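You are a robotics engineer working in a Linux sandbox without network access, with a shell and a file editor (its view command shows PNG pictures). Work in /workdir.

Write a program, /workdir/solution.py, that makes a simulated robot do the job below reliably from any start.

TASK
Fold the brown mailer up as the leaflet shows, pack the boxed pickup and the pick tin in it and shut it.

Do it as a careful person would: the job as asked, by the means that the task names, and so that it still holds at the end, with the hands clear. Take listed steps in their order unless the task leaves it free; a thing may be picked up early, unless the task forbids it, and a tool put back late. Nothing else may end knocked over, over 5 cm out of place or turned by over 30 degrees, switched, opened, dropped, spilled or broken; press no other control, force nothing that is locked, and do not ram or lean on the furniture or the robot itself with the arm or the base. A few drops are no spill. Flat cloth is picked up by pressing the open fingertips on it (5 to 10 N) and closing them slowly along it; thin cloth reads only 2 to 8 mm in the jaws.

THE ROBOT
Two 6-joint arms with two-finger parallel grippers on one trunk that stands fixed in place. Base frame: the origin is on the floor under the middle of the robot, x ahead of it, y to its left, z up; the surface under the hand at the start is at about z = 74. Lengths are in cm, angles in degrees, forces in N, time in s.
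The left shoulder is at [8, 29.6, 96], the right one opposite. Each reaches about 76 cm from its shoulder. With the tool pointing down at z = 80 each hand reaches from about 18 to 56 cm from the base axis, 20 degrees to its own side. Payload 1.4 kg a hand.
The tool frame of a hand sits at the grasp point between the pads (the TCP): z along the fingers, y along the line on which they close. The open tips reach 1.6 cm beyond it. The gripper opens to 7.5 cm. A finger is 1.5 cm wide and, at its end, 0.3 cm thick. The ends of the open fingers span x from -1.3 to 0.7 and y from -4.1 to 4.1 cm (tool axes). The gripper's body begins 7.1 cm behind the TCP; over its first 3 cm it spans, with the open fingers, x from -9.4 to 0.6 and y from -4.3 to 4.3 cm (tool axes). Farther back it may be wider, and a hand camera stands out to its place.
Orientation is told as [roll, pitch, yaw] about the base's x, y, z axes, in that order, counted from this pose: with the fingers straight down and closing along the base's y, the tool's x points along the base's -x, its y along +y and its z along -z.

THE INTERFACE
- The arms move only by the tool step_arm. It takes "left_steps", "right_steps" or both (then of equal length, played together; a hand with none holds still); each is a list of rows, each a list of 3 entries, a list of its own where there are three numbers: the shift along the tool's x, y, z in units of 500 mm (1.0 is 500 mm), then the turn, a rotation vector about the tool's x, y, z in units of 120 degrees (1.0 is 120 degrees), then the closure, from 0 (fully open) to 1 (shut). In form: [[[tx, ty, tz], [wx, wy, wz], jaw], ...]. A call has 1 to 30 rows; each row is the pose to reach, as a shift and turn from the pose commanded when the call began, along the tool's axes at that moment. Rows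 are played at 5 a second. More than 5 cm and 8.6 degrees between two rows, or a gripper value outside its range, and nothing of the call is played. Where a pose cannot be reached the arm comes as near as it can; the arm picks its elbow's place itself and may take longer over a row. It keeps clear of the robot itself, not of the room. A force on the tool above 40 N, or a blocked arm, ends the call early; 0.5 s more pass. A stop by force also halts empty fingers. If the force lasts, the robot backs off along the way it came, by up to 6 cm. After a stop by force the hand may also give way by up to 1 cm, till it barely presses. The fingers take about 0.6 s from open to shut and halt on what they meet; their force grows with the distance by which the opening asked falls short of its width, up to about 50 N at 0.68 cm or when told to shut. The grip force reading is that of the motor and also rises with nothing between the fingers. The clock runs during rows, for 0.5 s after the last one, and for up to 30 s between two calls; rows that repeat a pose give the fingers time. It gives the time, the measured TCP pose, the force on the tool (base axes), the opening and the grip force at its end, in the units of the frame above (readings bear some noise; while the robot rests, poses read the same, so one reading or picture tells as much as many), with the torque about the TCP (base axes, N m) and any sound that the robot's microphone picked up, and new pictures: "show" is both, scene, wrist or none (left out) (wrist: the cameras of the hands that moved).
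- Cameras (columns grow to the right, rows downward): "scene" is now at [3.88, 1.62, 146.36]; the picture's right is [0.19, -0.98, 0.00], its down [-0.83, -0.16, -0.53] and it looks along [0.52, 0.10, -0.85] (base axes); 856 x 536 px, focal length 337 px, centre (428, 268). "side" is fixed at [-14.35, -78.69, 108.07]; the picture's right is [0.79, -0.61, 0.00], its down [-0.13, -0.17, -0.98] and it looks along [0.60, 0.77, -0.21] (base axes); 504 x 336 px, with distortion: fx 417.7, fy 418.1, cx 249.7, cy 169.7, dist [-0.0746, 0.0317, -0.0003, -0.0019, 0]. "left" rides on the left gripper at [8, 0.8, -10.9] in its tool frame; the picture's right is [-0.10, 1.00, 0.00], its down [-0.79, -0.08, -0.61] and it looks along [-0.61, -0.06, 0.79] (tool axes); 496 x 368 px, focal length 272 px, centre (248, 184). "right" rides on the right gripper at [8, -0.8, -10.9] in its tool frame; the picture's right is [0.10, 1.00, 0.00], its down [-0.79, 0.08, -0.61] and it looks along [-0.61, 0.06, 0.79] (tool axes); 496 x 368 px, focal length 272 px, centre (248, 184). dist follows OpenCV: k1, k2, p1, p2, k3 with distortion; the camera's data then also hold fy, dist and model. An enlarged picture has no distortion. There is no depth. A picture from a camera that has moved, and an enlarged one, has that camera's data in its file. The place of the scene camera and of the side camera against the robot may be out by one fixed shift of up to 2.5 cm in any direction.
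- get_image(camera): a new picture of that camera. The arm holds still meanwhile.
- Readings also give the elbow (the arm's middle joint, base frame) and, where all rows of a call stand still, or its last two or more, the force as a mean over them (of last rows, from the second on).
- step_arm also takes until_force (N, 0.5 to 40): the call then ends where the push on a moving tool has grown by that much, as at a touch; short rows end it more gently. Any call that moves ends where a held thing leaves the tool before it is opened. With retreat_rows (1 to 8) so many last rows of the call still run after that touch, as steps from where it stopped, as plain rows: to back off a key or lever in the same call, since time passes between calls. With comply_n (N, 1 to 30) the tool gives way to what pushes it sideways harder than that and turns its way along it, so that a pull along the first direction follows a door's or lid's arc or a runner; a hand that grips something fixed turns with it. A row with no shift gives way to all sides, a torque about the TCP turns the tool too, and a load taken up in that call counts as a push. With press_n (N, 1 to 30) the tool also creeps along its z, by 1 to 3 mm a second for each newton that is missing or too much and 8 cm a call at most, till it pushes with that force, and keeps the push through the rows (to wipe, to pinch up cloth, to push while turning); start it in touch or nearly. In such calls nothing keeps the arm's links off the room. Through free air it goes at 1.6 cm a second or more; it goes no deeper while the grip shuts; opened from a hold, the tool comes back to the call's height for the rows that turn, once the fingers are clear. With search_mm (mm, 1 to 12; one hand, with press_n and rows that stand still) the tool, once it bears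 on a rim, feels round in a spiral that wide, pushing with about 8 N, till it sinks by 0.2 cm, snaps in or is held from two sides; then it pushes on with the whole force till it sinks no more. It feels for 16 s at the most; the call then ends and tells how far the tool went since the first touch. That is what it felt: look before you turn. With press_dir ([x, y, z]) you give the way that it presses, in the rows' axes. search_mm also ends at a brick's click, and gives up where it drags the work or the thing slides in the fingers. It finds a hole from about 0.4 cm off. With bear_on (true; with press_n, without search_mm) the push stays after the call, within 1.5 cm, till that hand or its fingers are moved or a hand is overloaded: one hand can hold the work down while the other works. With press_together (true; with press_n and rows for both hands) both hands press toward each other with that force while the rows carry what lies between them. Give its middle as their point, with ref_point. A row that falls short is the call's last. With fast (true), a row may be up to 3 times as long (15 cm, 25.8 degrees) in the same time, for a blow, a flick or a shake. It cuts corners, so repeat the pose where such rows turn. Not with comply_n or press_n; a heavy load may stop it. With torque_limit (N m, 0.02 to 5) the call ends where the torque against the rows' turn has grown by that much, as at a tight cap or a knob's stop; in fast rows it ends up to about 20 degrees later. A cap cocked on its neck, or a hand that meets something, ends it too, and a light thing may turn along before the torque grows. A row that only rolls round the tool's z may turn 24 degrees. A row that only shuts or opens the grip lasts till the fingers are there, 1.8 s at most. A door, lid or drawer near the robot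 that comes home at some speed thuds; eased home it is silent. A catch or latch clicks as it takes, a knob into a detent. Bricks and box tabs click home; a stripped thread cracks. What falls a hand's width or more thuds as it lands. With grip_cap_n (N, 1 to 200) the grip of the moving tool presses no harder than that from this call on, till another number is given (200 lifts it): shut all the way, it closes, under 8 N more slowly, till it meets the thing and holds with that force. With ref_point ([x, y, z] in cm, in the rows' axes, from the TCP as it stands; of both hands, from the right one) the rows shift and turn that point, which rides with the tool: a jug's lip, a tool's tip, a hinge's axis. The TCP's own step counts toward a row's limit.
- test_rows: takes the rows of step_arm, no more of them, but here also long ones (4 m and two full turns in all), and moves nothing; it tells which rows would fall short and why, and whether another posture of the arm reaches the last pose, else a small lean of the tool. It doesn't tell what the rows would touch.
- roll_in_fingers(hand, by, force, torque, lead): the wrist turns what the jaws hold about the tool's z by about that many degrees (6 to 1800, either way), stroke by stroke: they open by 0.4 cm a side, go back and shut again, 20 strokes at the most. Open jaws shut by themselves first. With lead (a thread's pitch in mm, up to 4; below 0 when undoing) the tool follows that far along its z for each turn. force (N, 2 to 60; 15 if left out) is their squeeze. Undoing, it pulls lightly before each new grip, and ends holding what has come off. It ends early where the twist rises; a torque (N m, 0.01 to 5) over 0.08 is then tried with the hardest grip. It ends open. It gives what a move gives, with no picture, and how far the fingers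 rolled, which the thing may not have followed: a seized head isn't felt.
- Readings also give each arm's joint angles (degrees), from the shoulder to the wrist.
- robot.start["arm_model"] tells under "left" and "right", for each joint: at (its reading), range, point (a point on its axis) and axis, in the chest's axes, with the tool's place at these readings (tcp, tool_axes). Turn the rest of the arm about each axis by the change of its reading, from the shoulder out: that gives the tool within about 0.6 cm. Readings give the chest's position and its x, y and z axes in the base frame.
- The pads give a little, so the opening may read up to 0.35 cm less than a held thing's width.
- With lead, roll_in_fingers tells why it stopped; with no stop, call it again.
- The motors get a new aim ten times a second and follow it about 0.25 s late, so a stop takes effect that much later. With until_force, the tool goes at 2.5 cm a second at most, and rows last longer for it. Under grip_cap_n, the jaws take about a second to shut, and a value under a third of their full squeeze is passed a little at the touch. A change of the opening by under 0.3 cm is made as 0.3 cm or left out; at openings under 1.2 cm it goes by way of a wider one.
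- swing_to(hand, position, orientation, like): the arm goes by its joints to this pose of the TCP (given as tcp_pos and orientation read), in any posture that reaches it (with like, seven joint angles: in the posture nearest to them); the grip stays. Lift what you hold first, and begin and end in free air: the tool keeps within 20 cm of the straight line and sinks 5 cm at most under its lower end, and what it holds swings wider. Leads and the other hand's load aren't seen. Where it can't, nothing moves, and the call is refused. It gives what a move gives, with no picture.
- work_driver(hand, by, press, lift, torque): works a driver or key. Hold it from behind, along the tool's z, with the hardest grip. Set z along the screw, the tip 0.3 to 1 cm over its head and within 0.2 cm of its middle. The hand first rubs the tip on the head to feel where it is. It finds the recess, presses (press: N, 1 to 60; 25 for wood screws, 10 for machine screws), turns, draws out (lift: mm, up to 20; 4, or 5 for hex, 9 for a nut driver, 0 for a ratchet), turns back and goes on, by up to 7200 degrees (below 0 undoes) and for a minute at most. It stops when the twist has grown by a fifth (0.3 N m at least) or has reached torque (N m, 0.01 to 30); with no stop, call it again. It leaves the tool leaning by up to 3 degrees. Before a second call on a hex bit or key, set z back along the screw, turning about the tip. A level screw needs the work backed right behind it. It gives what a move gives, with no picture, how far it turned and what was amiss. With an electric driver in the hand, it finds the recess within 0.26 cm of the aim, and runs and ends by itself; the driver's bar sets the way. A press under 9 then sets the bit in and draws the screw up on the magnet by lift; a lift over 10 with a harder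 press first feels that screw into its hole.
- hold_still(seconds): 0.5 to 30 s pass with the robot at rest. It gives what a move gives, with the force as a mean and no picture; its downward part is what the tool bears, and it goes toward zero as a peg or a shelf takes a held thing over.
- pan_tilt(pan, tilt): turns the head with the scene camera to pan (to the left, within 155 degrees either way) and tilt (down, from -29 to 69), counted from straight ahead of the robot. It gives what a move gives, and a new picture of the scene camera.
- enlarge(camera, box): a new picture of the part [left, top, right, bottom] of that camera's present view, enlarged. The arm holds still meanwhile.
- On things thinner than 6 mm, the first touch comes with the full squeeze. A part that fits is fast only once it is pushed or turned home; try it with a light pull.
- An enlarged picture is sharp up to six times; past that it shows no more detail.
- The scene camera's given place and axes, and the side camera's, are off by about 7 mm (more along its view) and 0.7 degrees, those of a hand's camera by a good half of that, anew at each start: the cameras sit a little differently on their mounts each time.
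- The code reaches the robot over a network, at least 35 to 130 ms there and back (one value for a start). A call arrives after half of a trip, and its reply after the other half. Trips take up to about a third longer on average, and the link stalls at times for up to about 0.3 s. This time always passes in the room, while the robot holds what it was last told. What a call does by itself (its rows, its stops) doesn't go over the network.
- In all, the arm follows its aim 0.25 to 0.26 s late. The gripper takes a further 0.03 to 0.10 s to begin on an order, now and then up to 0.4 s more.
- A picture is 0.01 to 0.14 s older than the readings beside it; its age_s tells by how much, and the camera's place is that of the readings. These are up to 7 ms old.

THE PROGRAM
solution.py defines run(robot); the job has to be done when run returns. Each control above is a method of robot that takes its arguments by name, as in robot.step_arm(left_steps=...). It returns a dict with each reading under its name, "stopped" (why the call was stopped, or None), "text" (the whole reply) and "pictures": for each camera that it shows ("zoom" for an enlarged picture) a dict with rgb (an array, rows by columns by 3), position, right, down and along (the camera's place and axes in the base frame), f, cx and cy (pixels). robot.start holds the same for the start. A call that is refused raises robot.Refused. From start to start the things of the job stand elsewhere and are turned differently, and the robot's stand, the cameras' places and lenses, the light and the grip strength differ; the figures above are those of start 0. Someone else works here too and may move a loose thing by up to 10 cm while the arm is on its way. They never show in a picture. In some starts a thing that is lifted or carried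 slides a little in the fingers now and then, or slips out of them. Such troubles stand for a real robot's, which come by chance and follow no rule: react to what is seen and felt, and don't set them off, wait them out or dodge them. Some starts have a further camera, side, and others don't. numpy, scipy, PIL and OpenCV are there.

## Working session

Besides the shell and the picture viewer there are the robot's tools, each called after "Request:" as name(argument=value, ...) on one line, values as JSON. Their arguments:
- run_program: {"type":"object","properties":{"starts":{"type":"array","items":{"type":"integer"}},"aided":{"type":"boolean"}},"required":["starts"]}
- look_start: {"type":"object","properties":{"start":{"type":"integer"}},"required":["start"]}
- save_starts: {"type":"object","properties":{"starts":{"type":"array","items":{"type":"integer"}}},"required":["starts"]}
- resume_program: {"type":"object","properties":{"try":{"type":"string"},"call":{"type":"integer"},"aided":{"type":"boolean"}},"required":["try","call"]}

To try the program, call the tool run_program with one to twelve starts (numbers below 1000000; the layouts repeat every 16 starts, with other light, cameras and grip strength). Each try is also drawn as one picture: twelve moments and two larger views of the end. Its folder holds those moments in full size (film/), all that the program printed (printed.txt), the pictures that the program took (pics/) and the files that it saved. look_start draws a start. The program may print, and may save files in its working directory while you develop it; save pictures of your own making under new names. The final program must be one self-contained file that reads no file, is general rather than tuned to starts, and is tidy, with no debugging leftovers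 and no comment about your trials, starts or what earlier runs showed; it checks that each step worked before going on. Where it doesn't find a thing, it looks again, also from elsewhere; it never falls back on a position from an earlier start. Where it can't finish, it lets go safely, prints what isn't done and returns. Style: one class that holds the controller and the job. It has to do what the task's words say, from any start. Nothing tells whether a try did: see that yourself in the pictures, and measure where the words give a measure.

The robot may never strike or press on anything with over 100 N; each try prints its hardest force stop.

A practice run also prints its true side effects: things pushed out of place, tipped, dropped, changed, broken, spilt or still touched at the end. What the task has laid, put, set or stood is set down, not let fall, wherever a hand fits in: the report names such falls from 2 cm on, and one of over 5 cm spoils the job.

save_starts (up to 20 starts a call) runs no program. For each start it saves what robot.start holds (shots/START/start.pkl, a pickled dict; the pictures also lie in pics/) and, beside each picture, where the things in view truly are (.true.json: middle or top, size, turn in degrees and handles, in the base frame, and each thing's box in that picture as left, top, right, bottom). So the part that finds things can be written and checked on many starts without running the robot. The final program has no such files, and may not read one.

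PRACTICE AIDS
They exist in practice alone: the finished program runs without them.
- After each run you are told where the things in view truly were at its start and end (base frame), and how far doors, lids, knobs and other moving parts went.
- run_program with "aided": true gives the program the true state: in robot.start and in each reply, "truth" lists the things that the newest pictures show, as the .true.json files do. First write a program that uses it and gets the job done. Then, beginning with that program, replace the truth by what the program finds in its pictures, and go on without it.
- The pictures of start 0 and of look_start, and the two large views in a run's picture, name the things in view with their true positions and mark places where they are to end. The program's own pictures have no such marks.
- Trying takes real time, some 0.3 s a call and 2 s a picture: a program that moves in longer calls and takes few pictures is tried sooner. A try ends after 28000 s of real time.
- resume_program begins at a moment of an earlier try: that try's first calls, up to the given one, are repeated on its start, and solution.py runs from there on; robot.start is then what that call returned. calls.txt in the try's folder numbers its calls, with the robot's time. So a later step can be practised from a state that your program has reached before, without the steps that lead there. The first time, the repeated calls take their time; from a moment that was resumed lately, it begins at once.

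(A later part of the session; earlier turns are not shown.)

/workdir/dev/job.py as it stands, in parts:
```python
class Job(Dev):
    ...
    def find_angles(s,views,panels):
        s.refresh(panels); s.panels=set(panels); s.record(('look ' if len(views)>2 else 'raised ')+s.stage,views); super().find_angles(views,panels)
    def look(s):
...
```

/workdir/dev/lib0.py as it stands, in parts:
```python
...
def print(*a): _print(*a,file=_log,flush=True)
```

```bash
cd /workdir && sed -i "s/s.record(('look ' if len(views)>2 else 'raised ')+s.stage,views); super().find_angles(views,panels)/s.record(('look ' if len(views)>2 else 'raised ')+s.stage,views); return super().find_angles(views,panels)/" dev/job.py && grep -c "return super().find_angles" dev/job.py
cp -r src old/src_121
cat > dev/final <<'E'
#!/bin/bash
cd /workdir; cat src/* > solution.py; python3 -m py_compile solution.py && python3 -m pyflakes solution.py 2>/dev/null; wc -l solution.py
E
chmod +x dev/final; dev/final; grep -n "truth\|open(\|pickle\|print(" solution.py; tail -12 solution.py; cat dev/harness.py | head -80; cat dev/ends.py
```

```text
1
1729 solution.py
1724:            print(f'Stopped: {trouble}.')
1725:            print('Not done:', ', '.join([task for task, *_ in self.stages()][finished:]))
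            self.prepare()
            for stage in self.stages():
                self.achieve(*stage)
                finished += 1
        except (Unfinished, Upset, ValueError, cv2.error) as trouble:
            self.withdraw()
            print(f'Stopped: {trouble}.')
            print('Not done:', ', '.join([task for task, *_ in self.stages()][finished:]))


def run(robot):
    MailerJob(robot).run()


import pickle, glob, time
np.set_printoptions(precision=2, suppress=True, linewidth=170)
_log = open('log.txt', 'w'); _print = print
def print(*a): _print(*a, file=_log, flush=True)
TRUE = {'front': 'front wall', 'back': 'back wall', 'lid': 'lid', 'tuck': 'tuck flap'}
for _s in NAME:
    for _k, _v in (('front ear', 'front ear'), ('back ear', 'back ear'), ('wing', 'lid wing'), ('outer', 'outer wall'), ('top', 'wall top'), ('inner', 'inner wall')):
        TRUE[_k, _s] = NAME[_s] + ' ' + _v
def short(n): return n if isinstance(n, str) else 'RL'[n[1] < 0] + ''.join(w[0] for w in n[0].split())
class Abort(Exception): pass
class Dev(MailerJob):
    def __init__(s, robot):
        s.T = {}; s.calls = 0; s.nrec = 0; s.fresh = set()
        if 'scene' not in (robot.start.get('pictures') or {}):
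            robot.start['pictures'] = {'scene': None}
        super().__init__(robot); s.take(robot.start)
    def take(s, r):
        for t in r.get('truth') or []: s.T[t['name']] = t; s.fresh.add(t['name'])
    def call(s, control, **k):
        r = super().call(control, **k); s.calls += 1; s.take(r)
        if r.get('stopped'): print('STOP', s.calls, r['stopped'][:90])
        if r.get('sound') or 'click' in r['text'] or 'thud' in r['text']: print('SOUND', s.calls, r.get('sound') or [l for l in r['text'].split('\n') if 'click' in l or 'thud' in l])
        if 'short' in r['text'] and control == 'step_arm': print('SHORT', s.calls, '|'.join(l[:12] + l[l.find('('):][:130] for l in r['text'].split('\n') if 'short' in l))
        if getattr(s, 'strict', 1) and (r.get('stopped') and 'held thing' not in r['stopped'] or ('short' in r['text'] and control == 'step_arm')):
            s.strict = 0; s.peek('abort', NAME); raise Abort
        return r
    def rows_to(s, hand, w):
        rows = super().rows_to(hand, w); sl = [joints_of(hand, p, a) for p, a, g in rows]; q, m = min(sl, key=lambda x: x[1])
        if m < 0: print('IK', s.calls, NAME[hand], 'slack %.0f' % m, q.round())
        return rows
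    def ckpt(s, tag):
        print('CKPT', tag, 'call', s.calls, 't=%.0f' % s.reading['clock'])
        pickle.dump({k: v for k, v in s.__dict__.items() if k != 'robot'}, open('ck_%s.pkl' % tag, 'wb'))
    def restore(s, run, tag):
        rd = s.reading; s.__dict__.update(pickle.load(open(glob.glob('/workdir/runs/%s*/ck_%s.pkl' % (run, tag))[0], 'rb'))); s.reading.update(rd)
    def true_angles(s): return {n: s.T['brown mailer ' + v]['now'] for n, v in TRUE.items() if 'brown mailer ' + v in s.T}
    def tell(s, tag=''):
        m = s.T['brown mailer']
        print('%-10s t=%.0f' % (tag, s.reading['clock']), m['centre'], m['yaw'], m['tilt'],
              ' '.join('%s%s=%.0f' % (short(n), '' if 'brown mailer ' + TRUE[n] in s.fresh else '?', a) for n, a in s.true_angles().items() if abs(a) > .7))
    def peek(s, tag='', hands=()):
        s.fresh = set(); v = s.scene_view(s.frame()[0] + vec([-14, -24, 0], [26, 24, 0], [0, 0, 18])); s.tell(tag)
        for h in hands: s.hand(h)
        return v
    def hand(s, h, tag=''):
        p, R = s.tip(h); rp, rR = s.read_pose(h); cp, cR = s.command[h]; F = s.frame()[1]
        print('   ', tag, NAME[h], 'tip', p, 'lag', (rp + rR @ TIP - cp - cR @ TIP) @ F, 'rot', (turn_of(rR @ cR.T) @ F).round(1), 'F', (vec(*s.reading[NAME[h] + '_wrist_force']) @ F).round(1), 'w', s.width(h))
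    def record(s, tag, views):
        s.nrec += 1
        pickle.dump(dict(tag=tag, state=s.state.copy(), doubt=s.doubt.copy(), T=dict(s.T), angles=s.true_angles(),
                         views=[dict(v, logs=None, rgb=cv2.imencode('.png', v['rgb'])[1]) for v in views]), open('rec_%02d.pkl' % s.nrec, 'wb'))
    def sync(s, tag='', refit=True):
        s.fresh = set(); views = [s.scene_view(s.corners())] + [s.wrist_view(h) for h in NAME]
        for n, a in s.true_angles().items(): s.state[56 + INDEX[n]] = a
        s.record(tag, views); m = s.T['brown mailer']
        if refit:
            s.state[54:57] = s.true_place(); s.loosen(np.arange(54, 57), [.5, .5, 1.5]); s.loosen(np.arange(57, len(s.state)), np.full(17, .5)[:len(s.state) - 57])
            print('    fit', ['%.2f' % s.fit(v) for v in views])
        s.tell(tag)
    def true_place(s):
        m = s.T['brown mailer']; return vec(*m['centre'][:2], m['yaw']) + getattr(s, 'bias', 0)
    def note_bias(s):
        s.bias = 0; s.bias = s.state[54:57] - s.true_place(); print('bias', s.bias)
    def fit_place(s):
        v = s.scene_view(s.corners())
        for n, a in s.true_angles().items(): s.state[56 + INDEX[n]] = a
        if s.T['brown mailer']['tilt'] < 2: s.state[54:57] = s.true_place()
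        s.loosen(np.arange(54, 57), [.5, .5, 1.5]); return s.fit(v)
    def trace(s, hand, path, names, every=1):
        F = s.frame()[1]
        for i in range(0, len(path), every):
            s.go(hand, *path[i:i + every]); s.scene_view(s.corners()); rp, rR = s.read_pose(hand); cp, cR = s.command[hand]; a = s.true_angles()
            print('    %2d' % i, 'tip', s.tip(hand)[0].round(1), 'lag', ((rp + rR @ TIP - cp - cR @ TIP) @ F).round(1), 'F', (vec(*s.reading[NAME[hand] + '_wrist_force']) @ F).round(),
                  ' '.join('%s=%.0f' % (short(n), a.get(n, -999)) for n in names), s.T['brown mailer']['centre'][:2], s.T['brown mailer']['yaw'], s.T['brown mailer']['tilt'])
    def shove(s, h, name, goal):
        t=s.T[name]; c=vec(*t['centre']); fin=wrap(t['yaw']-(45 if h==RIGHT else -45)); fin=(fin+90)%180-90+(45 if h==RIGHT else -45); A=tool(fin); c[2]=TABLE+.8; g=vec(*goal,TABLE+.9)
        s.go(h,Way(c+10*UP,A,OPEN,4.5),Way(c,A,OPEN,2)); s.go(h,*[Way(c,A,0)]*3,grip_cap_n=15); print('w',s.width(h))
        s.go(h,Way(c+1.5*UP,A,0,1),Way(g+1.5*UP,A,0,3),Way(g,A,0,.7)); s.go(h,Way(g,A,OPEN),Way(g,A,OPEN),Way(g+10*UP,A,OPEN),grip_cap_n=200); s.park(h)
exec(open('/workdir/dev/rec.py').read())
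import os
for run in sorted(glob.glob('/workdir/runs/%s'%sys.argv[1])):
    fs=sorted(glob.glob(run+'/rec_*.pkl'),key=os.path.getmtime)
    if not fs: continue
    r=pickle.load(open(fs[-1],'rb')); print(run[14:].ljust(12),' '.join('%s=%.0f'%(short(n),a) for n,a in r['angles'].items()))
```

Request:
run_program(starts=[38,40,41,42,43,44])

```text
start 38: the program ran to its end; ended at 1067 s after 573 calls; force stops 0; side effects: none; picture: runs/121_start38/film.png
truly, at the start (base frame, cm): brown mailer middle [34.3, -7.1, 74.1], turned -124.0 degrees; boxed pickup middle [59.0, 22.6, 75.3], turned -107.0 degrees; brown mailer inside top [34.6, -7.3, 74.3], turned -124.0 degrees; pick tin middle [31.5, -38.5, 74.8], turned -53.0 degrees; brown mailer right back ear middle [35.2, -21.7, 74.1], turned to 0.0 degrees (shut 90.0, open 0.0); brown mailer right outer wall middle [27.1, -17.7, 74.1], turned to -0.0 degrees (shut 90.0, open 0.0); brown mailer right wall top middle [25.0, -20.8, 74.1], turned to 0.0 degrees (shut 90.0, open 0.0); brown mailer right inner wall middle [22.9, -23.9, 74.1], turned to 0.0 degrees (shut 90.0, open 0.0); brown mailer right lid wing middle [43.1, -26.2, 74.1], turned to 0.0 degrees (shut 90.0, open 0.0); brown mailer back wall middle [41.8, -12.3, 74.1], turned to -0.0 degrees (shut 90.0, open 0.0); brown mailer right front ear middle [20.4, -11.6, 74.1], turned to -0.0 degrees (shut 90.0, open 0.0); brown mailer lid middle [49.2, -17.3, 74.1], turned to -0.0 degrees (shut 90.0, open 0.0); brown mailer front wall middle [26.8, -2.0, 74.1], turned to 0.0 degrees (shut 90.0, open 0.0); brown mailer tuck flap middle [56.3, -22.1, 74.1], turned to -0.0 degrees (shut 90.0, open 0.0); brown mailer left back ear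 middle [48.2, -2.6, 74.1], turned to 0.0 degrees (shut 90.0, open 0.0); brown mailer left lid wing middle [55.3, -8.4, 74.1], turned to 0.0 degrees (shut 90.0, open 0.0)
truly, at the end (base frame, cm): brown mailer middle [38.0, 0.0, 74.1], turned -91.0 degrees; boxed pickup middle [37.9, 3.4, 75.6], turned 0.0 degrees; brown mailer inside top [38.4, 0.0, 74.3], turned -91.0 degrees; pick tin middle [37.6, -3.4, 75.1], turned 4.0 degrees; brown mailer right wall top middle [37.9, -9.0, 81.1], turned to 90.0 degrees (shut 90.0, open 0.0); brown mailer left wall top middle [38.2, 9.0, 81.1], turned to 89.3 degrees (shut 90.0, open 0.0); brown mailer right outer wall middle [37.9, -9.3, 77.6], turned to 89.6 degrees (shut 90.0, open 0.0); brown mailer right front ear middle [34.7, -9.0, 77.5], turned to 89.5 degrees (shut 90.0, open 0.0); brown mailer left outer wall middle [38.2, 9.4, 77.6], turned to 89.6 degrees (shut 90.0, open 0.0); brown mailer left front ear middle [35.0, 9.1, 77.5], turned to 89.5 degrees (shut 90.0, open 0.0); brown mailer right inner wall middle [37.9, -8.6, 77.7], turned to 89.4 degrees (shut 90.0, open 0.0); brown mailer left inner wall middle [38.2, 8.6, 77.7], turned to 90.1 degrees (shut 90.0, open 0.0); brown mailer right lid wing middle [38.1, -7.8, 78.3], turned to 98.7 degrees (shut 90.0, open 0.0); brown mailer right back ear middle [41.0, -9.1, 77.4], turned to 89.5 degrees (shut 90.0, open 0.0); brown mailer left lid wing middle [38.3, 7.6, 78.3], turned to 102.8 degrees (shut 90.0, open 0.0); brown mailer left back ear middle [41.2, 9.0, 77.4], turned to 89.5 degrees (shut 90.0, open 0.0)
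truly, parts that move: brown mailer right back ear turns from 90 (shut) to 0 (open) degrees: 0 at the start, -66.9 to 160.7 on the way, 89.5 at the end; brown mailer right outer wall turns from 90 (shut) to 0 (open) degrees: -0 at the start, -0 to 90.4 on the way, 89.6 at the end; brown mailer right wall top turns from 90 (shut) to 0 (open) degrees: 0 at the start, -0.2 to 99.4 on the way, 90 at the end; brown mailer right inner wall turns from 90 (shut) to 0 (open) degrees: 0 at the start, 0 to 109.9 on the way, 89.4 at the end; brown mailer right lid wing turns from 90 (shut) to 0 (open) degrees: 0 at the start, -22.9 to 165.7 on the way, 98.7 at the end; brown mailer back wall turns from 90 (shut) to 0 (open) degrees: -0 at the start, -0.1 to 158.9 on the way, 91 at the end; brown mailer right front ear turns from 90 (shut) to 0 (open) degrees: -0 at the start, -73.7 to 156.9 on the way, 89.5 at the end; brown mailer lid turns from 90 (shut) to 0 (open) degrees: -0 at the start, -2.6 to 91.5 on the way, 91.2 at the end

start 40: the program ran to its end; ended at 1047 s after 561 calls; force stops 0; side effects: none; picture: runs/121_start40/film.png
truly, at the start (base frame, cm): brown mailer middle [35.0, 3.6, 74.1], turned -77.0 degrees; boxed pickup middle [48.4, 48.4, 75.3], turned -43.0 degrees; brown mailer inside top [35.4, 3.7, 74.3], turned -77.0 degrees; pick tin middle [40.9, -35.8, 74.8], turned 62.0 degrees; brown mailer right front ear middle [28.8, -9.5, 74.1], turned to -0.0 degrees (shut 90.0, open 0.0); brown mailer right outer wall middle [37.8, -8.8, 74.1], turned to -0.0 degrees (shut 90.0, open 0.0); brown mailer right wall top middle [38.6, -12.5, 74.1], turned to 0.0 degrees (shut 90.0, open 0.0); brown mailer right inner wall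 middle [39.5, -16.2, 74.1], turned to 0.0 degrees (shut 90.0, open 0.0); brown mailer front wall middle [26.2, 1.7, 74.1], turned to 0.0 degrees (shut 90.0, open 0.0); brown mailer right back ear middle [46.3, -5.6, 74.1], turned to 0.0 degrees (shut 90.0, open 0.0); brown mailer back wall middle [43.9, 5.6, 74.1], turned to -0.0 degrees (shut 90.0, open 0.0); brown mailer left front ear middle [23.7, 12.9, 74.1], turned to -0.0 degrees (shut 90.0, open 0.0); brown mailer right lid wing middle [55.0, -2.9, 74.1], turned to 0.0 degrees (shut 90.0, open 0.0); brown mailer left outer wall middle [32.2, 16.1, 74.1], turned to -0.0 degrees (shut 90.0, open 0.0); brown mailer lid middle [52.6, 7.6, 74.1], turned to -0.0 degrees (shut 90.0, open 0.0); brown mailer left back ear middle [41.2, 16.8, 74.1], turned to 0.0 degrees (shut 90.0, open 0.0)
truly, at the end (base frame, cm): brown mailer middle [39.0, -0.1, 74.1], turned -89.0 degrees; boxed pickup middle [39.1, 3.4, 75.6], turned 1.0 degrees; brown mailer inside top [39.4, -0.1, 74.3], turned -89.0 degrees; pick tin middle [38.6, -3.6, 75.1], turned 69.0 degrees; brown mailer left wall top middle [38.9, 9.0, 81.1], turned to 88.0 degrees (shut 90.0, open 0.0); brown mailer right wall top middle [39.0, -9.1, 81.1], turned to 90.1 degrees (shut 90.0, open 0.0); brown mailer left outer wall middle [38.9, 9.3, 77.6], turned to 89.6 degrees (shut 90.0, open 0.0); brown mailer right outer wall middle [39.1, -9.4, 77.6], turned to 89.6 degrees (shut 90.0, open 0.0); brown mailer left front ear middle [35.7, 8.9, 77.5], turned to 89.5 degrees (shut 90.0, open 0.0); brown mailer right front ear middle [35.9, -9.1, 77.5], turned to 89.5 degrees (shut 90.0, open 0.0); brown mailer left inner wall middle [38.9, 8.6, 77.7], turned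 to 91.4 degrees (shut 90.0, open 0.0); brown mailer right inner wall middle [39.0, -8.7, 77.7], turned to 89.3 degrees (shut 90.0, open 0.0); brown mailer left back ear middle [42.0, 9.0, 77.4], turned to 89.5 degrees (shut 90.0, open 0.0); brown mailer right lid wing middle [39.2, -7.9, 78.3], turned to 98.8 degrees (shut 90.0, open 0.0); brown mailer left lid wing middle [39.1, 7.6, 78.3], turned to 102.8 degrees (shut 90.0, open 0.0); brown mailer right back ear middle [42.1, -9.1, 77.4], turned to 89.5 degrees (shut 90.0, open 0.0)
truly, parts that move: brown mailer right front ear turns from 90 (shut) to 0 (open) degrees: -0 at the start, -72.5 to 156.4 on the way, 89.5 at the end; brown mailer right outer wall turns from 90 (shut) to 0 (open) degrees: -0 at the start, -0 to 90.4 on the way, 89.6 at the end; brown mailer right wall top turns from 90 (shut) to 0 (open) degrees: 0 at the start, 0 to 99.3 on the way, 90.1 at the end; brown mailer right inner wall turns from 90 (shut) to 0 (open) degrees: 0 at the start, -0.1 to 110.6 on the way, 89.3 at the end; brown mailer front wall turns from 90 (shut) to 0 (open) degrees: 0 at the start, 0 to 159.4 on the way, 89.3 at the end; brown mailer right back ear turns from 90 (shut) to 0 (open) degrees: 0 at the start, -56.3 to 161.2 on the way, 89.5 at the end; brown mailer back wall turns from 90 (shut) to 0 (open) degrees: -0 at the start, -0 to 155.6 on the way, 91.1 at the end; brown mailer left front ear turns from 90 (shut) to 0 (open) degrees: -0 at the start, -72.5 to 158.8 on the way, 89.5 at the end

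start 41: the program ran to its end; ended at 1022 s after 544 calls; force stops 0; side effects: none; picture: runs/121_start41/film.png
truly, at the start (base frame, cm): brown mailer middle [43.8, 13.9, 74.1], turned -109.0 degrees; boxed pickup middle [43.9, 52.4, 75.3], turned 163.0 degrees; brown mailer inside top [44.2, 13.8, 74.3], turned -109.0 degrees; pick tin middle [44.2, -19.2, 74.8], turned 30.0 degrees; brown mailer left front ear middle [39.1, 27.7, 74.1], turned to -0.0 degrees (shut 90.0, open 0.0); brown mailer right inner wall middle [37.3, -5.3, 74.1], turned to 0.0 degrees (shut 90.0, open 0.0); brown mailer right wall top middle [38.5, -1.8, 74.1], turned to 0.0 degrees (shut 90.0, open 0.0); brown mailer left inner wall middle [50.4, 33.1, 74.1], turned to 0.0 degrees (shut 90.0, open 0.0)
truly, at the end (base frame, cm): brown mailer middle [38.0, 0.6, 74.1], turned -88.0 degrees; boxed pickup middle [38.2, 4.1, 75.6], turned -178.0 degrees; brown mailer inside top [38.4, 0.6, 74.3], turned -88.0 degrees; pick tin middle [38.0, -2.9, 75.1], turned 14.0 degrees; brown mailer right wall top middle [38.4, -8.4, 81.1], turned to 90.1 degrees (shut 90.0, open 0.0); brown mailer left wall top middle [37.7, 9.6, 81.0], turned to 90.6 degrees (shut 90.0, open 0.0); brown mailer right outer wall middle [38.4, -8.7, 77.6], turned to 89.6 degrees (shut 90.0, open 0.0); brown mailer right front ear middle [35.2, -8.5, 77.5], turned to 89.5 degrees (shut 90.0, open 0.0); brown mailer left outer wall middle [37.6, 10.0, 77.6], turned to 89.6 degrees (shut 90.0, open 0.0); brown mailer left front ear middle [34.5, 9.5, 77.5], turned to 89.5 degrees (shut 90.0, open 0.0); brown mailer right inner wall middle [38.4, -8.0, 77.7], turned to 89.3 degrees (shut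 90.0, open 0.0); brown mailer left inner wall middle [37.7, 9.2, 77.6], turned to 88.8 degrees (shut 90.0, open 0.0); brown mailer right lid wing middle [38.5, -7.3, 78.3], turned to 97.1 degrees (shut 90.0, open 0.0); brown mailer left back ear middle [40.7, 9.7, 77.4], turned to 89.5 degrees (shut 90.0, open 0.0); brown mailer left lid wing middle [37.9, 8.4, 78.3], turned to 99.3 degrees (shut 90.0, open 0.0); brown mailer right back ear middle [41.4, -8.3, 77.4], turned to 89.5 degrees (shut 90.0, open 0.0)
truly, parts that move: brown mailer left front ear turns from 90 (shut) to 0 (open) degrees: -0 at the start, -71.9 to 159.1 on the way, 89.5 at the end; brown mailer right inner wall turns from 90 (shut) to 0 (open) degrees: 0 at the start, 0 to 110.5 on the way, 89.3 at the end; brown mailer right wall top turns from 90 (shut) to 0 (open) degrees: 0 at the start, 0 to 99.3 on the way, 90.1 at the end; brown mailer left inner wall turns from 90 (shut) to 0 (open) degrees: 0 at the start, 0 to 107.2 on the way, 88.8 at the end; brown mailer left wall top turns from 90 (shut) to 0 (open) degrees: 0 at the start, -0.4 to 98.2 on the way, 90.6 at the end; brown mailer left outer wall turns from 90 (shut) to 0 (open) degrees: -0 at the start, -0.6 to 90.3 on the way, 89.6 at the end; brown mailer front wall turns from 90 (shut) to 0 (open) degrees: 0 at the start, 0 to 159.2 on the way, 89.3 at the end; brown mailer right back ear turns from 90 (shut) to 0 (open) degrees: 0 at the start, -70.2 to 157.3 on the way, 89.5 at the end

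start 42: the program ran to its end; ended at 1053 s after 557 calls; force stops 0; side effects: none; picture: runs/121_start42/film.png
truly, at the start (base frame, cm): brown mailer middle [31.0, -3.4, 74.1], turned -96.0 degrees; boxed pickup middle [51.4, 21.4, 75.3], turned 15.0 degrees; brown mailer inside top [31.4, -3.4, 74.3], turned -96.0 degrees; pick tin middle [37.5, -33.5, 74.8], turned -140.0 degrees; brown mailer right back ear middle [38.7, -15.8, 74.1], turned to 0.0 degrees (shut 90.0, open 0.0); brown mailer right outer wall middle [29.7, -16.1, 74.1], turned to -0.0 degrees (shut 90.0, open 0.0); brown mailer right wall top middle [29.3, -19.9, 74.1], turned to 0.0 degrees (shut 90.0, open 0.0); brown mailer right inner wall middle [28.9, -23.6, 74.1], turned to 0.0 degrees (shut 90.0, open 0.0); brown mailer right lid wing middle [47.8, -15.9, 74.1], turned to 0.0 degrees (shut 90.0, open 0.0); brown mailer back wall middle [40.1, -4.3, 74.1], turned to -0.0 degrees (shut 90.0, open 0.0); brown mailer right front ear middle [20.9, -13.9, 74.1], turned to -0.0 degrees (shut 90.0, open 0.0); brown mailer lid middle [48.9, -5.2, 74.1], turned to -0.0 degrees (shut 90.0, open 0.0); brown mailer front wall middle [22.0, -2.5, 74.1], turned to 0.0 degrees (shut 90.0, open 0.0); brown mailer tuck flap middle [57.5, -6.1, 74.1], turned to -0.0 degrees (shut 90.0, open 0.0); brown mailer left back ear middle [41.1, 7.1, 74.1], turned to 0.0 degrees (shut 90.0, open 0.0); brown mailer left inner wall middle [33.0, 16.8, 74.1], turned to 0.0 degrees (shut 90.0, open 0.0)
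truly, at the end (base frame, cm): brown mailer middle [39.9, -0.4, 74.1], turned -87.0 degrees; boxed pickup middle [39.7, 2.8, 75.6], turned 3.0 degrees; brown mailer inside top [40.3, -0.4, 74.3], turned -87.0 degrees; pick tin middle [40.0, -3.9, 75.1], turned -133.0 degrees; brown mailer right wall top middle [40.3, -9.5, 81.1], turned to 89.8 degrees (shut 90.0, open 0.0); brown mailer left wall top middle [39.5, 8.6, 81.1], turned to 90.1 degrees (shut 90.0, open 0.0); brown mailer right front ear middle [37.2, -9.6, 77.5], turned to 89.5 degrees (shut 90.0, open 0.0); brown mailer right outer wall middle [40.3, -9.8, 77.6], turned to 89.6 degrees (shut 90.0, open 0.0); brown mailer left outer wall middle [39.4, 8.9, 77.6], turned to 89.6 degrees (shut 90.0, open 0.0); brown mailer left front ear middle [36.3, 8.4, 77.5], turned to 89.5 degrees (shut 90.0, open 0.0); brown mailer right inner wall middle [40.3, -9.1, 77.7], turned to 89.6 degrees (shut 90.0, open 0.0); brown mailer left inner wall middle [39.5, 8.2, 77.7], turned to 89.3 degrees (shut 90.0, open 0.0); brown mailer right lid wing middle [40.4, -8.2, 78.3], turned to 99.0 degrees (shut 90.0, open 0.0); brown mailer left back ear middle [42.5, 8.7, 77.4], turned to 89.5 degrees (shut 90.0, open 0.0); brown mailer left lid wing middle [39.7, 7.2, 78.3], turned to 102.8 degrees (shut 90.0, open 0.0); brown mailer right back ear middle [43.4, -9.3, 77.4], turned to 89.5 degrees (shut 90.0, open 0.0)
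truly, parts that move: brown mailer right back ear turns from 90 (shut) to 0 (open) degrees: 0 at the start, -68.2 to 158.2 on the way, 89.5 at the end; brown mailer right outer wall turns from 90 (shut) to 0 (open) degrees: -0 at the start, -0 to 90.4 on the way, 89.6 at the end; brown mailer right wall top turns from 90 (shut) to 0 (open) degrees: 0 at the start, -0.4 to 99.3 on the way, 89.8 at the end; brown mailer right inner wall turns from 90 (shut) to 0 (open) degrees: 0 at the start, 0 to 109.4 on the way, 89.6 at the end; brown mailer right lid wing turns from 90 (shut) to 0 (open) degrees: 0 at the start, -22.9 to 166.1 on the way, 99 at the end; brown mailer back wall turns from 90 (shut) to 0 (open) degrees: -0 at the start, -0.2 to 159.3 on the way, 91 at the end; brown mailer right front ear turns from 90 (shut) to 0 (open) degrees: -0 at the start, -71 to 154.9 on the way, 89.5 at the end; brown mailer lid turns from 90 (shut) to 0 (open) degrees: -0 at the start, -2.4 to 91.5 on the way, 91.4 at the end

start 43: the program ran to its end; ended at 1061 s after 570 calls; force stops 0; side effects: none; picture: runs/121_start43/film.png
truly, at the start (base frame, cm): brown mailer middle [34.3, 0.5, 74.1], turned -111.0 degrees; boxed pickup middle [41.8, 38.5, 75.3], turned 90.0 degrees; brown mailer inside top [34.7, 0.3, 74.3], turned -111.0 degrees; pick tin middle [38.2, -36.5, 74.8], turned -82.0 degrees; brown mailer right outer wall middle [29.7, -11.5, 74.1], turned to -0.0 degrees (shut 90.0, open 0.0); brown mailer right wall top middle [28.4, -15.0, 74.1], turned to 0.0 degrees (shut 90.0, open 0.0); brown mailer right back ear middle [38.5, -13.5, 74.1], turned to 0.0 degrees (shut 90.0, open 0.0); brown mailer right inner wall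 middle [27.0, -18.5, 74.1], turned to 0.0 degrees (shut 90.0, open 0.0); brown mailer left front ear middle [30.1, 14.4, 74.1], turned to -0.0 degrees (shut 90.0, open 0.0); brown mailer right front ear middle [21.8, -7.0, 74.1], turned to -0.0 degrees (shut 90.0, open 0.0); brown mailer left outer wall middle [39.0, 12.4, 74.1], turned to -0.0 degrees (shut 90.0, open 0.0); brown mailer left wall top middle [40.3, 15.9, 74.1], turned to 0.0 degrees (shut 90.0, open 0.0); brown mailer front wall middle [25.9, 3.7, 74.1], turned to 0.0 degrees (shut 90.0, open 0.0); brown mailer back wall middle [42.8, -2.8, 74.1], turned to -0.0 degrees (shut 90.0, open 0.0); brown mailer left inner wall middle [41.7, 19.4, 74.1], turned to 0.0 degrees (shut 90.0, open 0.0); brown mailer right lid wing middle [47.3, -16.1, 74.1], turned to 0.0 degrees (shut 90.0, open 0.0)
truly, at the end (base frame, cm): brown mailer middle [38.5, -0.9, 74.1], turned -88.0 degrees; boxed pickup middle [38.4, 2.4, 75.6], turned 2.0 degrees; brown mailer inside top [38.9, -0.8, 74.3], turned -88.0 degrees; pick tin middle [38.6, -4.4, 75.1], turned -70.0 degrees; brown mailer left wall top middle [38.1, 8.2, 81.0], turned to 90.6 degrees (shut 90.0, open 0.0); brown mailer right wall top middle [38.8, -9.9, 81.1], turned to 90.3 degrees (shut 90.0, open 0.0); brown mailer left outer wall middle [38.1, 8.5, 77.6], turned to 89.6 degrees (shut 90.0, open 0.0); brown mailer right outer wall middle [38.8, -10.2, 77.6], turned to 89.6 degrees (shut 90.0, open 0.0); brown mailer right front ear middle [35.6, -10.0, 77.5], turned to 89.5 degrees (shut 90.0, open 0.0); brown mailer left front ear middle [35.0, 8.0, 77.5], turned to 89.5 degrees (shut 90.0, open 0.0); brown mailer left inner wall middle [38.1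, 7.8, 77.6], turned to 88.8 degrees (shut 90.0, open 0.0); brown mailer right inner wall middle [38.8, -9.5, 77.7], turned to 89.1 degrees (shut 90.0, open 0.0); brown mailer left back ear middle [41.2, 8.3, 77.4], turned to 89.5 degrees (shut 90.0, open 0.0); brown mailer right lid wing middle [38.9, -8.8, 78.3], turned to 96.6 degrees (shut 90.0, open 0.0); brown mailer left lid wing middle [38.3, 6.8, 78.3], turned to 102.8 degrees (shut 90.0, open 0.0); brown mailer right back ear middle [41.9, -9.8, 77.4], turned to 89.5 degrees (shut 90.0, open 0.0)
truly, parts that move: brown mailer right outer wall turns from 90 (shut) to 0 (open) degrees: -0 at the start, -0 to 90.3 on the way, 89.6 at the end; brown mailer right wall top turns from 90 (shut) to 0 (open) degrees: 0 at the start, 0 to 99.1 on the way, 90.3 at the end; brown mailer right back ear turns from 90 (shut) to 0 (open) degrees: 0 at the start, -55.4 to 156.5 on the way, 89.5 at the end; brown mailer right inner wall turns from 90 (shut) to 0 (open) degrees: 0 at the start, 0 to 109.2 on the way, 89.1 at the end; brown mailer left front ear turns from 90 (shut) to 0 (open) degrees: -0 at the start, -73 to 159.8 on the way, 89.5 at the end; brown mailer right front ear turns from 90 (shut) to 0 (open) degrees: -0 at the start, -73 to 155.3 on the way, 89.5 at the end; brown mailer left outer wall turns from 90 (shut) to 0 (open) degrees: -0 at the start, -0.6 to 90.4 on the way, 89.6 at the end; brown mailer left wall top turns from 90 (shut) to 0 (open) degrees: 0 at the start, -0.5 to 98.6 on the way, 90.6 at the end

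start 44: the program ran to its end; ended at 1102 s after 622 calls; force stops 0; side effects: none; picture: runs/121_start44/film.png
truly, at the start (base frame, cm): brown mailer middle [28.5, 4.7, 74.1], turned -85.0 degrees; boxed pickup middle [36.3, 35.6, 75.3], turned -163.0 degrees; brown mailer inside top [28.9, 4.7, 74.3], turned -85.0 degrees; pick tin middle [29.1, -40.1, 74.8], turned -50.0 degrees; brown mailer left back ear middle [36.5, 16.9, 74.1], turned to 0.0 degrees (shut 90.0, open 0.0); brown mailer left outer wall middle [27.5, 17.5, 74.1], turned to -0.0 degrees (shut 90.0, open 0.0); brown mailer left wall top middle [27.1, 21.2, 74.1], turned to 0.0 degrees (shut 90.0, open 0.0); brown mailer left lid wing middle [45.6, 16.9, 74.1], turned to 0.0 degrees (shut 90.0, open 0.0); brown mailer left inner wall middle [26.8, 24.9, 74.1], turned to 0.0 degrees (shut 90.0, open 0.0); brown mailer back wall middle [37.6, 5.5, 74.1], turned to -0.0 degrees (shut 90.0, open 0.0); brown mailer lid middle [46.5, 6.2, 74.1], turned to -0.0 degrees (shut 90.0, open 0.0); brown mailer left front ear middle [18.6, 15.4, 74.1], turned to -0.0 degrees (shut 90.0, open 0.0); brown mailer front wall middle [19.5, 4.0, 74.1], turned to 0.0 degrees (shut 90.0, open 0.0); brown mailer tuck flap middle [55.0, 6.9, 74.1], turned to -0.0 degrees (shut 90.0, open 0.0); brown mailer right back ear middle [38.4, -6.0, 74.1], turned to 0.0 degrees (shut 90.0, open 0.0); brown mailer right lid wing middle [47.4, -4.5, 74.1], turned to 0.0 degrees (shut 90.0, open 0.0)
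truly, at the end (base frame, cm): brown mailer middle [39.4, -1.0, 74.1], turned -93.0 degrees; boxed pickup middle [39.8, 2.4, 75.6], turned 177.0 degrees; brown mailer inside top [39.8, -1.0, 74.3], turned -93.0 degrees; pick tin middle [39.3, -4.2, 75.1], turned 2.0 degrees; brown mailer right wall top middle [38.9, -10.0, 81.1], turned to 90.1 degrees (shut 90.0, open 0.0); brown mailer left wall top middle [39.8, 8.0, 81.1], turned to 90.2 degrees (shut 90.0, open 0.0); brown mailer right outer wall middle [38.9, -10.3, 77.6], turned to 89.6 degrees (shut 90.0, open 0.0); brown mailer right front ear middle [35.7, -9.8, 77.5], turned to 89.5 degrees (shut 90.0, open 0.0); brown mailer right inner wall middle [38.9, -9.6, 77.7], turned to 89.3 degrees (shut 90.0, open 0.0); brown mailer left outer wall middle [39.8, 8.4, 77.6], turned to 89.6 degrees (shut 90.0, open 0.0); brown mailer left front ear middle [36.6, 8.2, 77.5], turned to 89.5 degrees (shut 90.0, open 0.0); brown mailer right back ear middle [42.0, -10.1, 77.4], turned to 89.5 degrees (shut 90.0, open 0.0); brown mailer right lid wing middle [39.1, -8.9, 78.3], turned to 96.1 degrees (shut 90.0, open 0.0); brown mailer left inner wall middle [39.8, 7.6, 77.7], turned to 89.2 degrees (shut 90.0, open 0.0); brown mailer left lid wing middle [39.9, 6.9, 78.3], turned to 97.4 degrees (shut 90.0, open 0.0); brown mailer left back ear middle [42.9, 7.9, 77.4], turned to 89.5 degrees (shut 90.0, open 0.0)
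truly, parts that move: brown mailer left back ear turns from 90 (shut) to 0 (open) degrees: 0 at the start, -54.9 to 157.1 on the way, 89.5 at the end; brown mailer left outer wall turns from 90 (shut) to 0 (open) degrees: -0 at the start, -0 to 90.4 on the way, 89.6 at the end; brown mailer left wall top turns from 90 (shut) to 0 (open) degrees: 0 at the start, -0.1 to 99.4 on the way, 90.2 at the end; brown mailer left lid wing turns from 90 (shut) to 0 (open) degrees: 0 at the start, -23.1 to 163.2 on the way, 97.4 at the end; brown mailer left inner wall turns from 90 (shut) to 0 (open) degrees: 0 at the start, 0 to 108.2 on the way, 89.2 at the end; brown mailer back wall turns from 90 (shut) to 0 (open) degrees: -0 at the start, -0.2 to 155.2 on the way, 91.1 at the end; brown mailer lid turns from 90 (shut) to 0 (open) degrees: -0 at the start, -5.9 to 91.3 on the way, 91.3 at the end; brown mailer left front ear turns from 90 (shut) to 0 (open) degrees: -0 at the start, -67.2 to 154.6 on the way, 89.5 at the end
```

View /workdir/runs/121_start38/film.png

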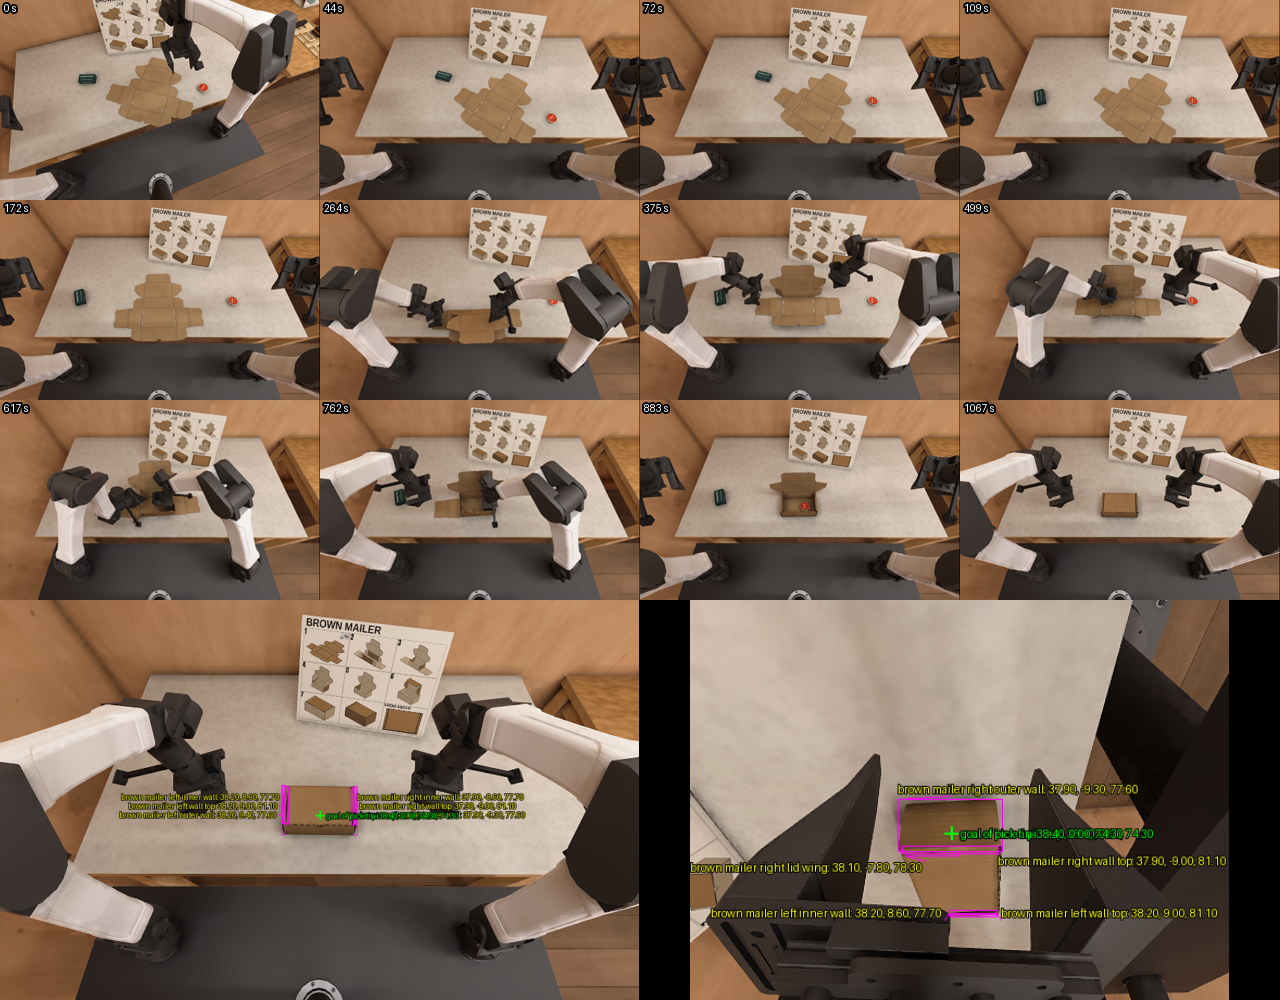

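```bash
cd /workdir; for d in runs/121_*; do echo $d; cat $d/printed.txt | head; done; ls runs/121_start38 runs/121_start38/film; ls runs/121_start38/pics | tail -5
```

```text
runs/121_start38
runs/121_start40
runs/121_start41
runs/121_start42
runs/121_start43
runs/121_start44
runs/121_start38:
calls.txt
film
film.png
pics
printed.txt
solution.py

runs/121_start38/film:
00_0s.png
01_44s.png
02_72s.png
03_109s.png
04_172s.png
05_264s.png
06_375s.png
07_499s.png
08_617s.png
09_762s.png
10_883s.png
11_1067s.png
623_zoom.png
625_right.json
625_right.png
627_left.json
627_left.png
```

```bash
cd /workdir && cat > dev/endsheet.py <<'E'
import sys,glob,re
from PIL import Image,ImageDraw
runs=sorted(glob.glob('/workdir/runs/%s'%sys.argv[1]))
W,H=400,250; n=len(runs); cols=3 if n>4 else 2
rows=(n+cols-1)//cols
S=Image.new('RGB',(cols*W,rows*H))
for i,r in enumerate(runs):
    f=sorted(glob.glob(r+'/pics/*_zoom.png'),key=lambda p:int(re.findall(r'(\d+)_zoom',p)[0]))[-1]
    im=Image.open(f).convert('RGB').resize((W,H),Image.LANCZOS); ImageDraw.Draw(im).text((4,4),r.split('/')[-1],fill=(255,0,0))
    S.paste(im,(i%cols*W,i//cols*H))
    t=open(r+'/printed.txt').read().strip()
    if t: print(r,t[:400])
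S.save('/tmp/a.png')
E
python3 dev/endsheet.py '121_*'; head -5 runs/121_start44/calls.txt; grep -ci "thud\|held thing" runs/121_*/calls.txt
```

```text
1 2.2 s step_arm
2 3.3 s pan_tilt
3 3.8 s enlarge
4 6.2 s step_arm
5 7.3 s hold_still
runs/121_start38/calls.txt:0
runs/121_start40/calls.txt:0
runs/121_start41/calls.txt:0
runs/121_start42/calls.txt:0
runs/121_start43/calls.txt:0
runs/121_start44/calls.txt:0
```

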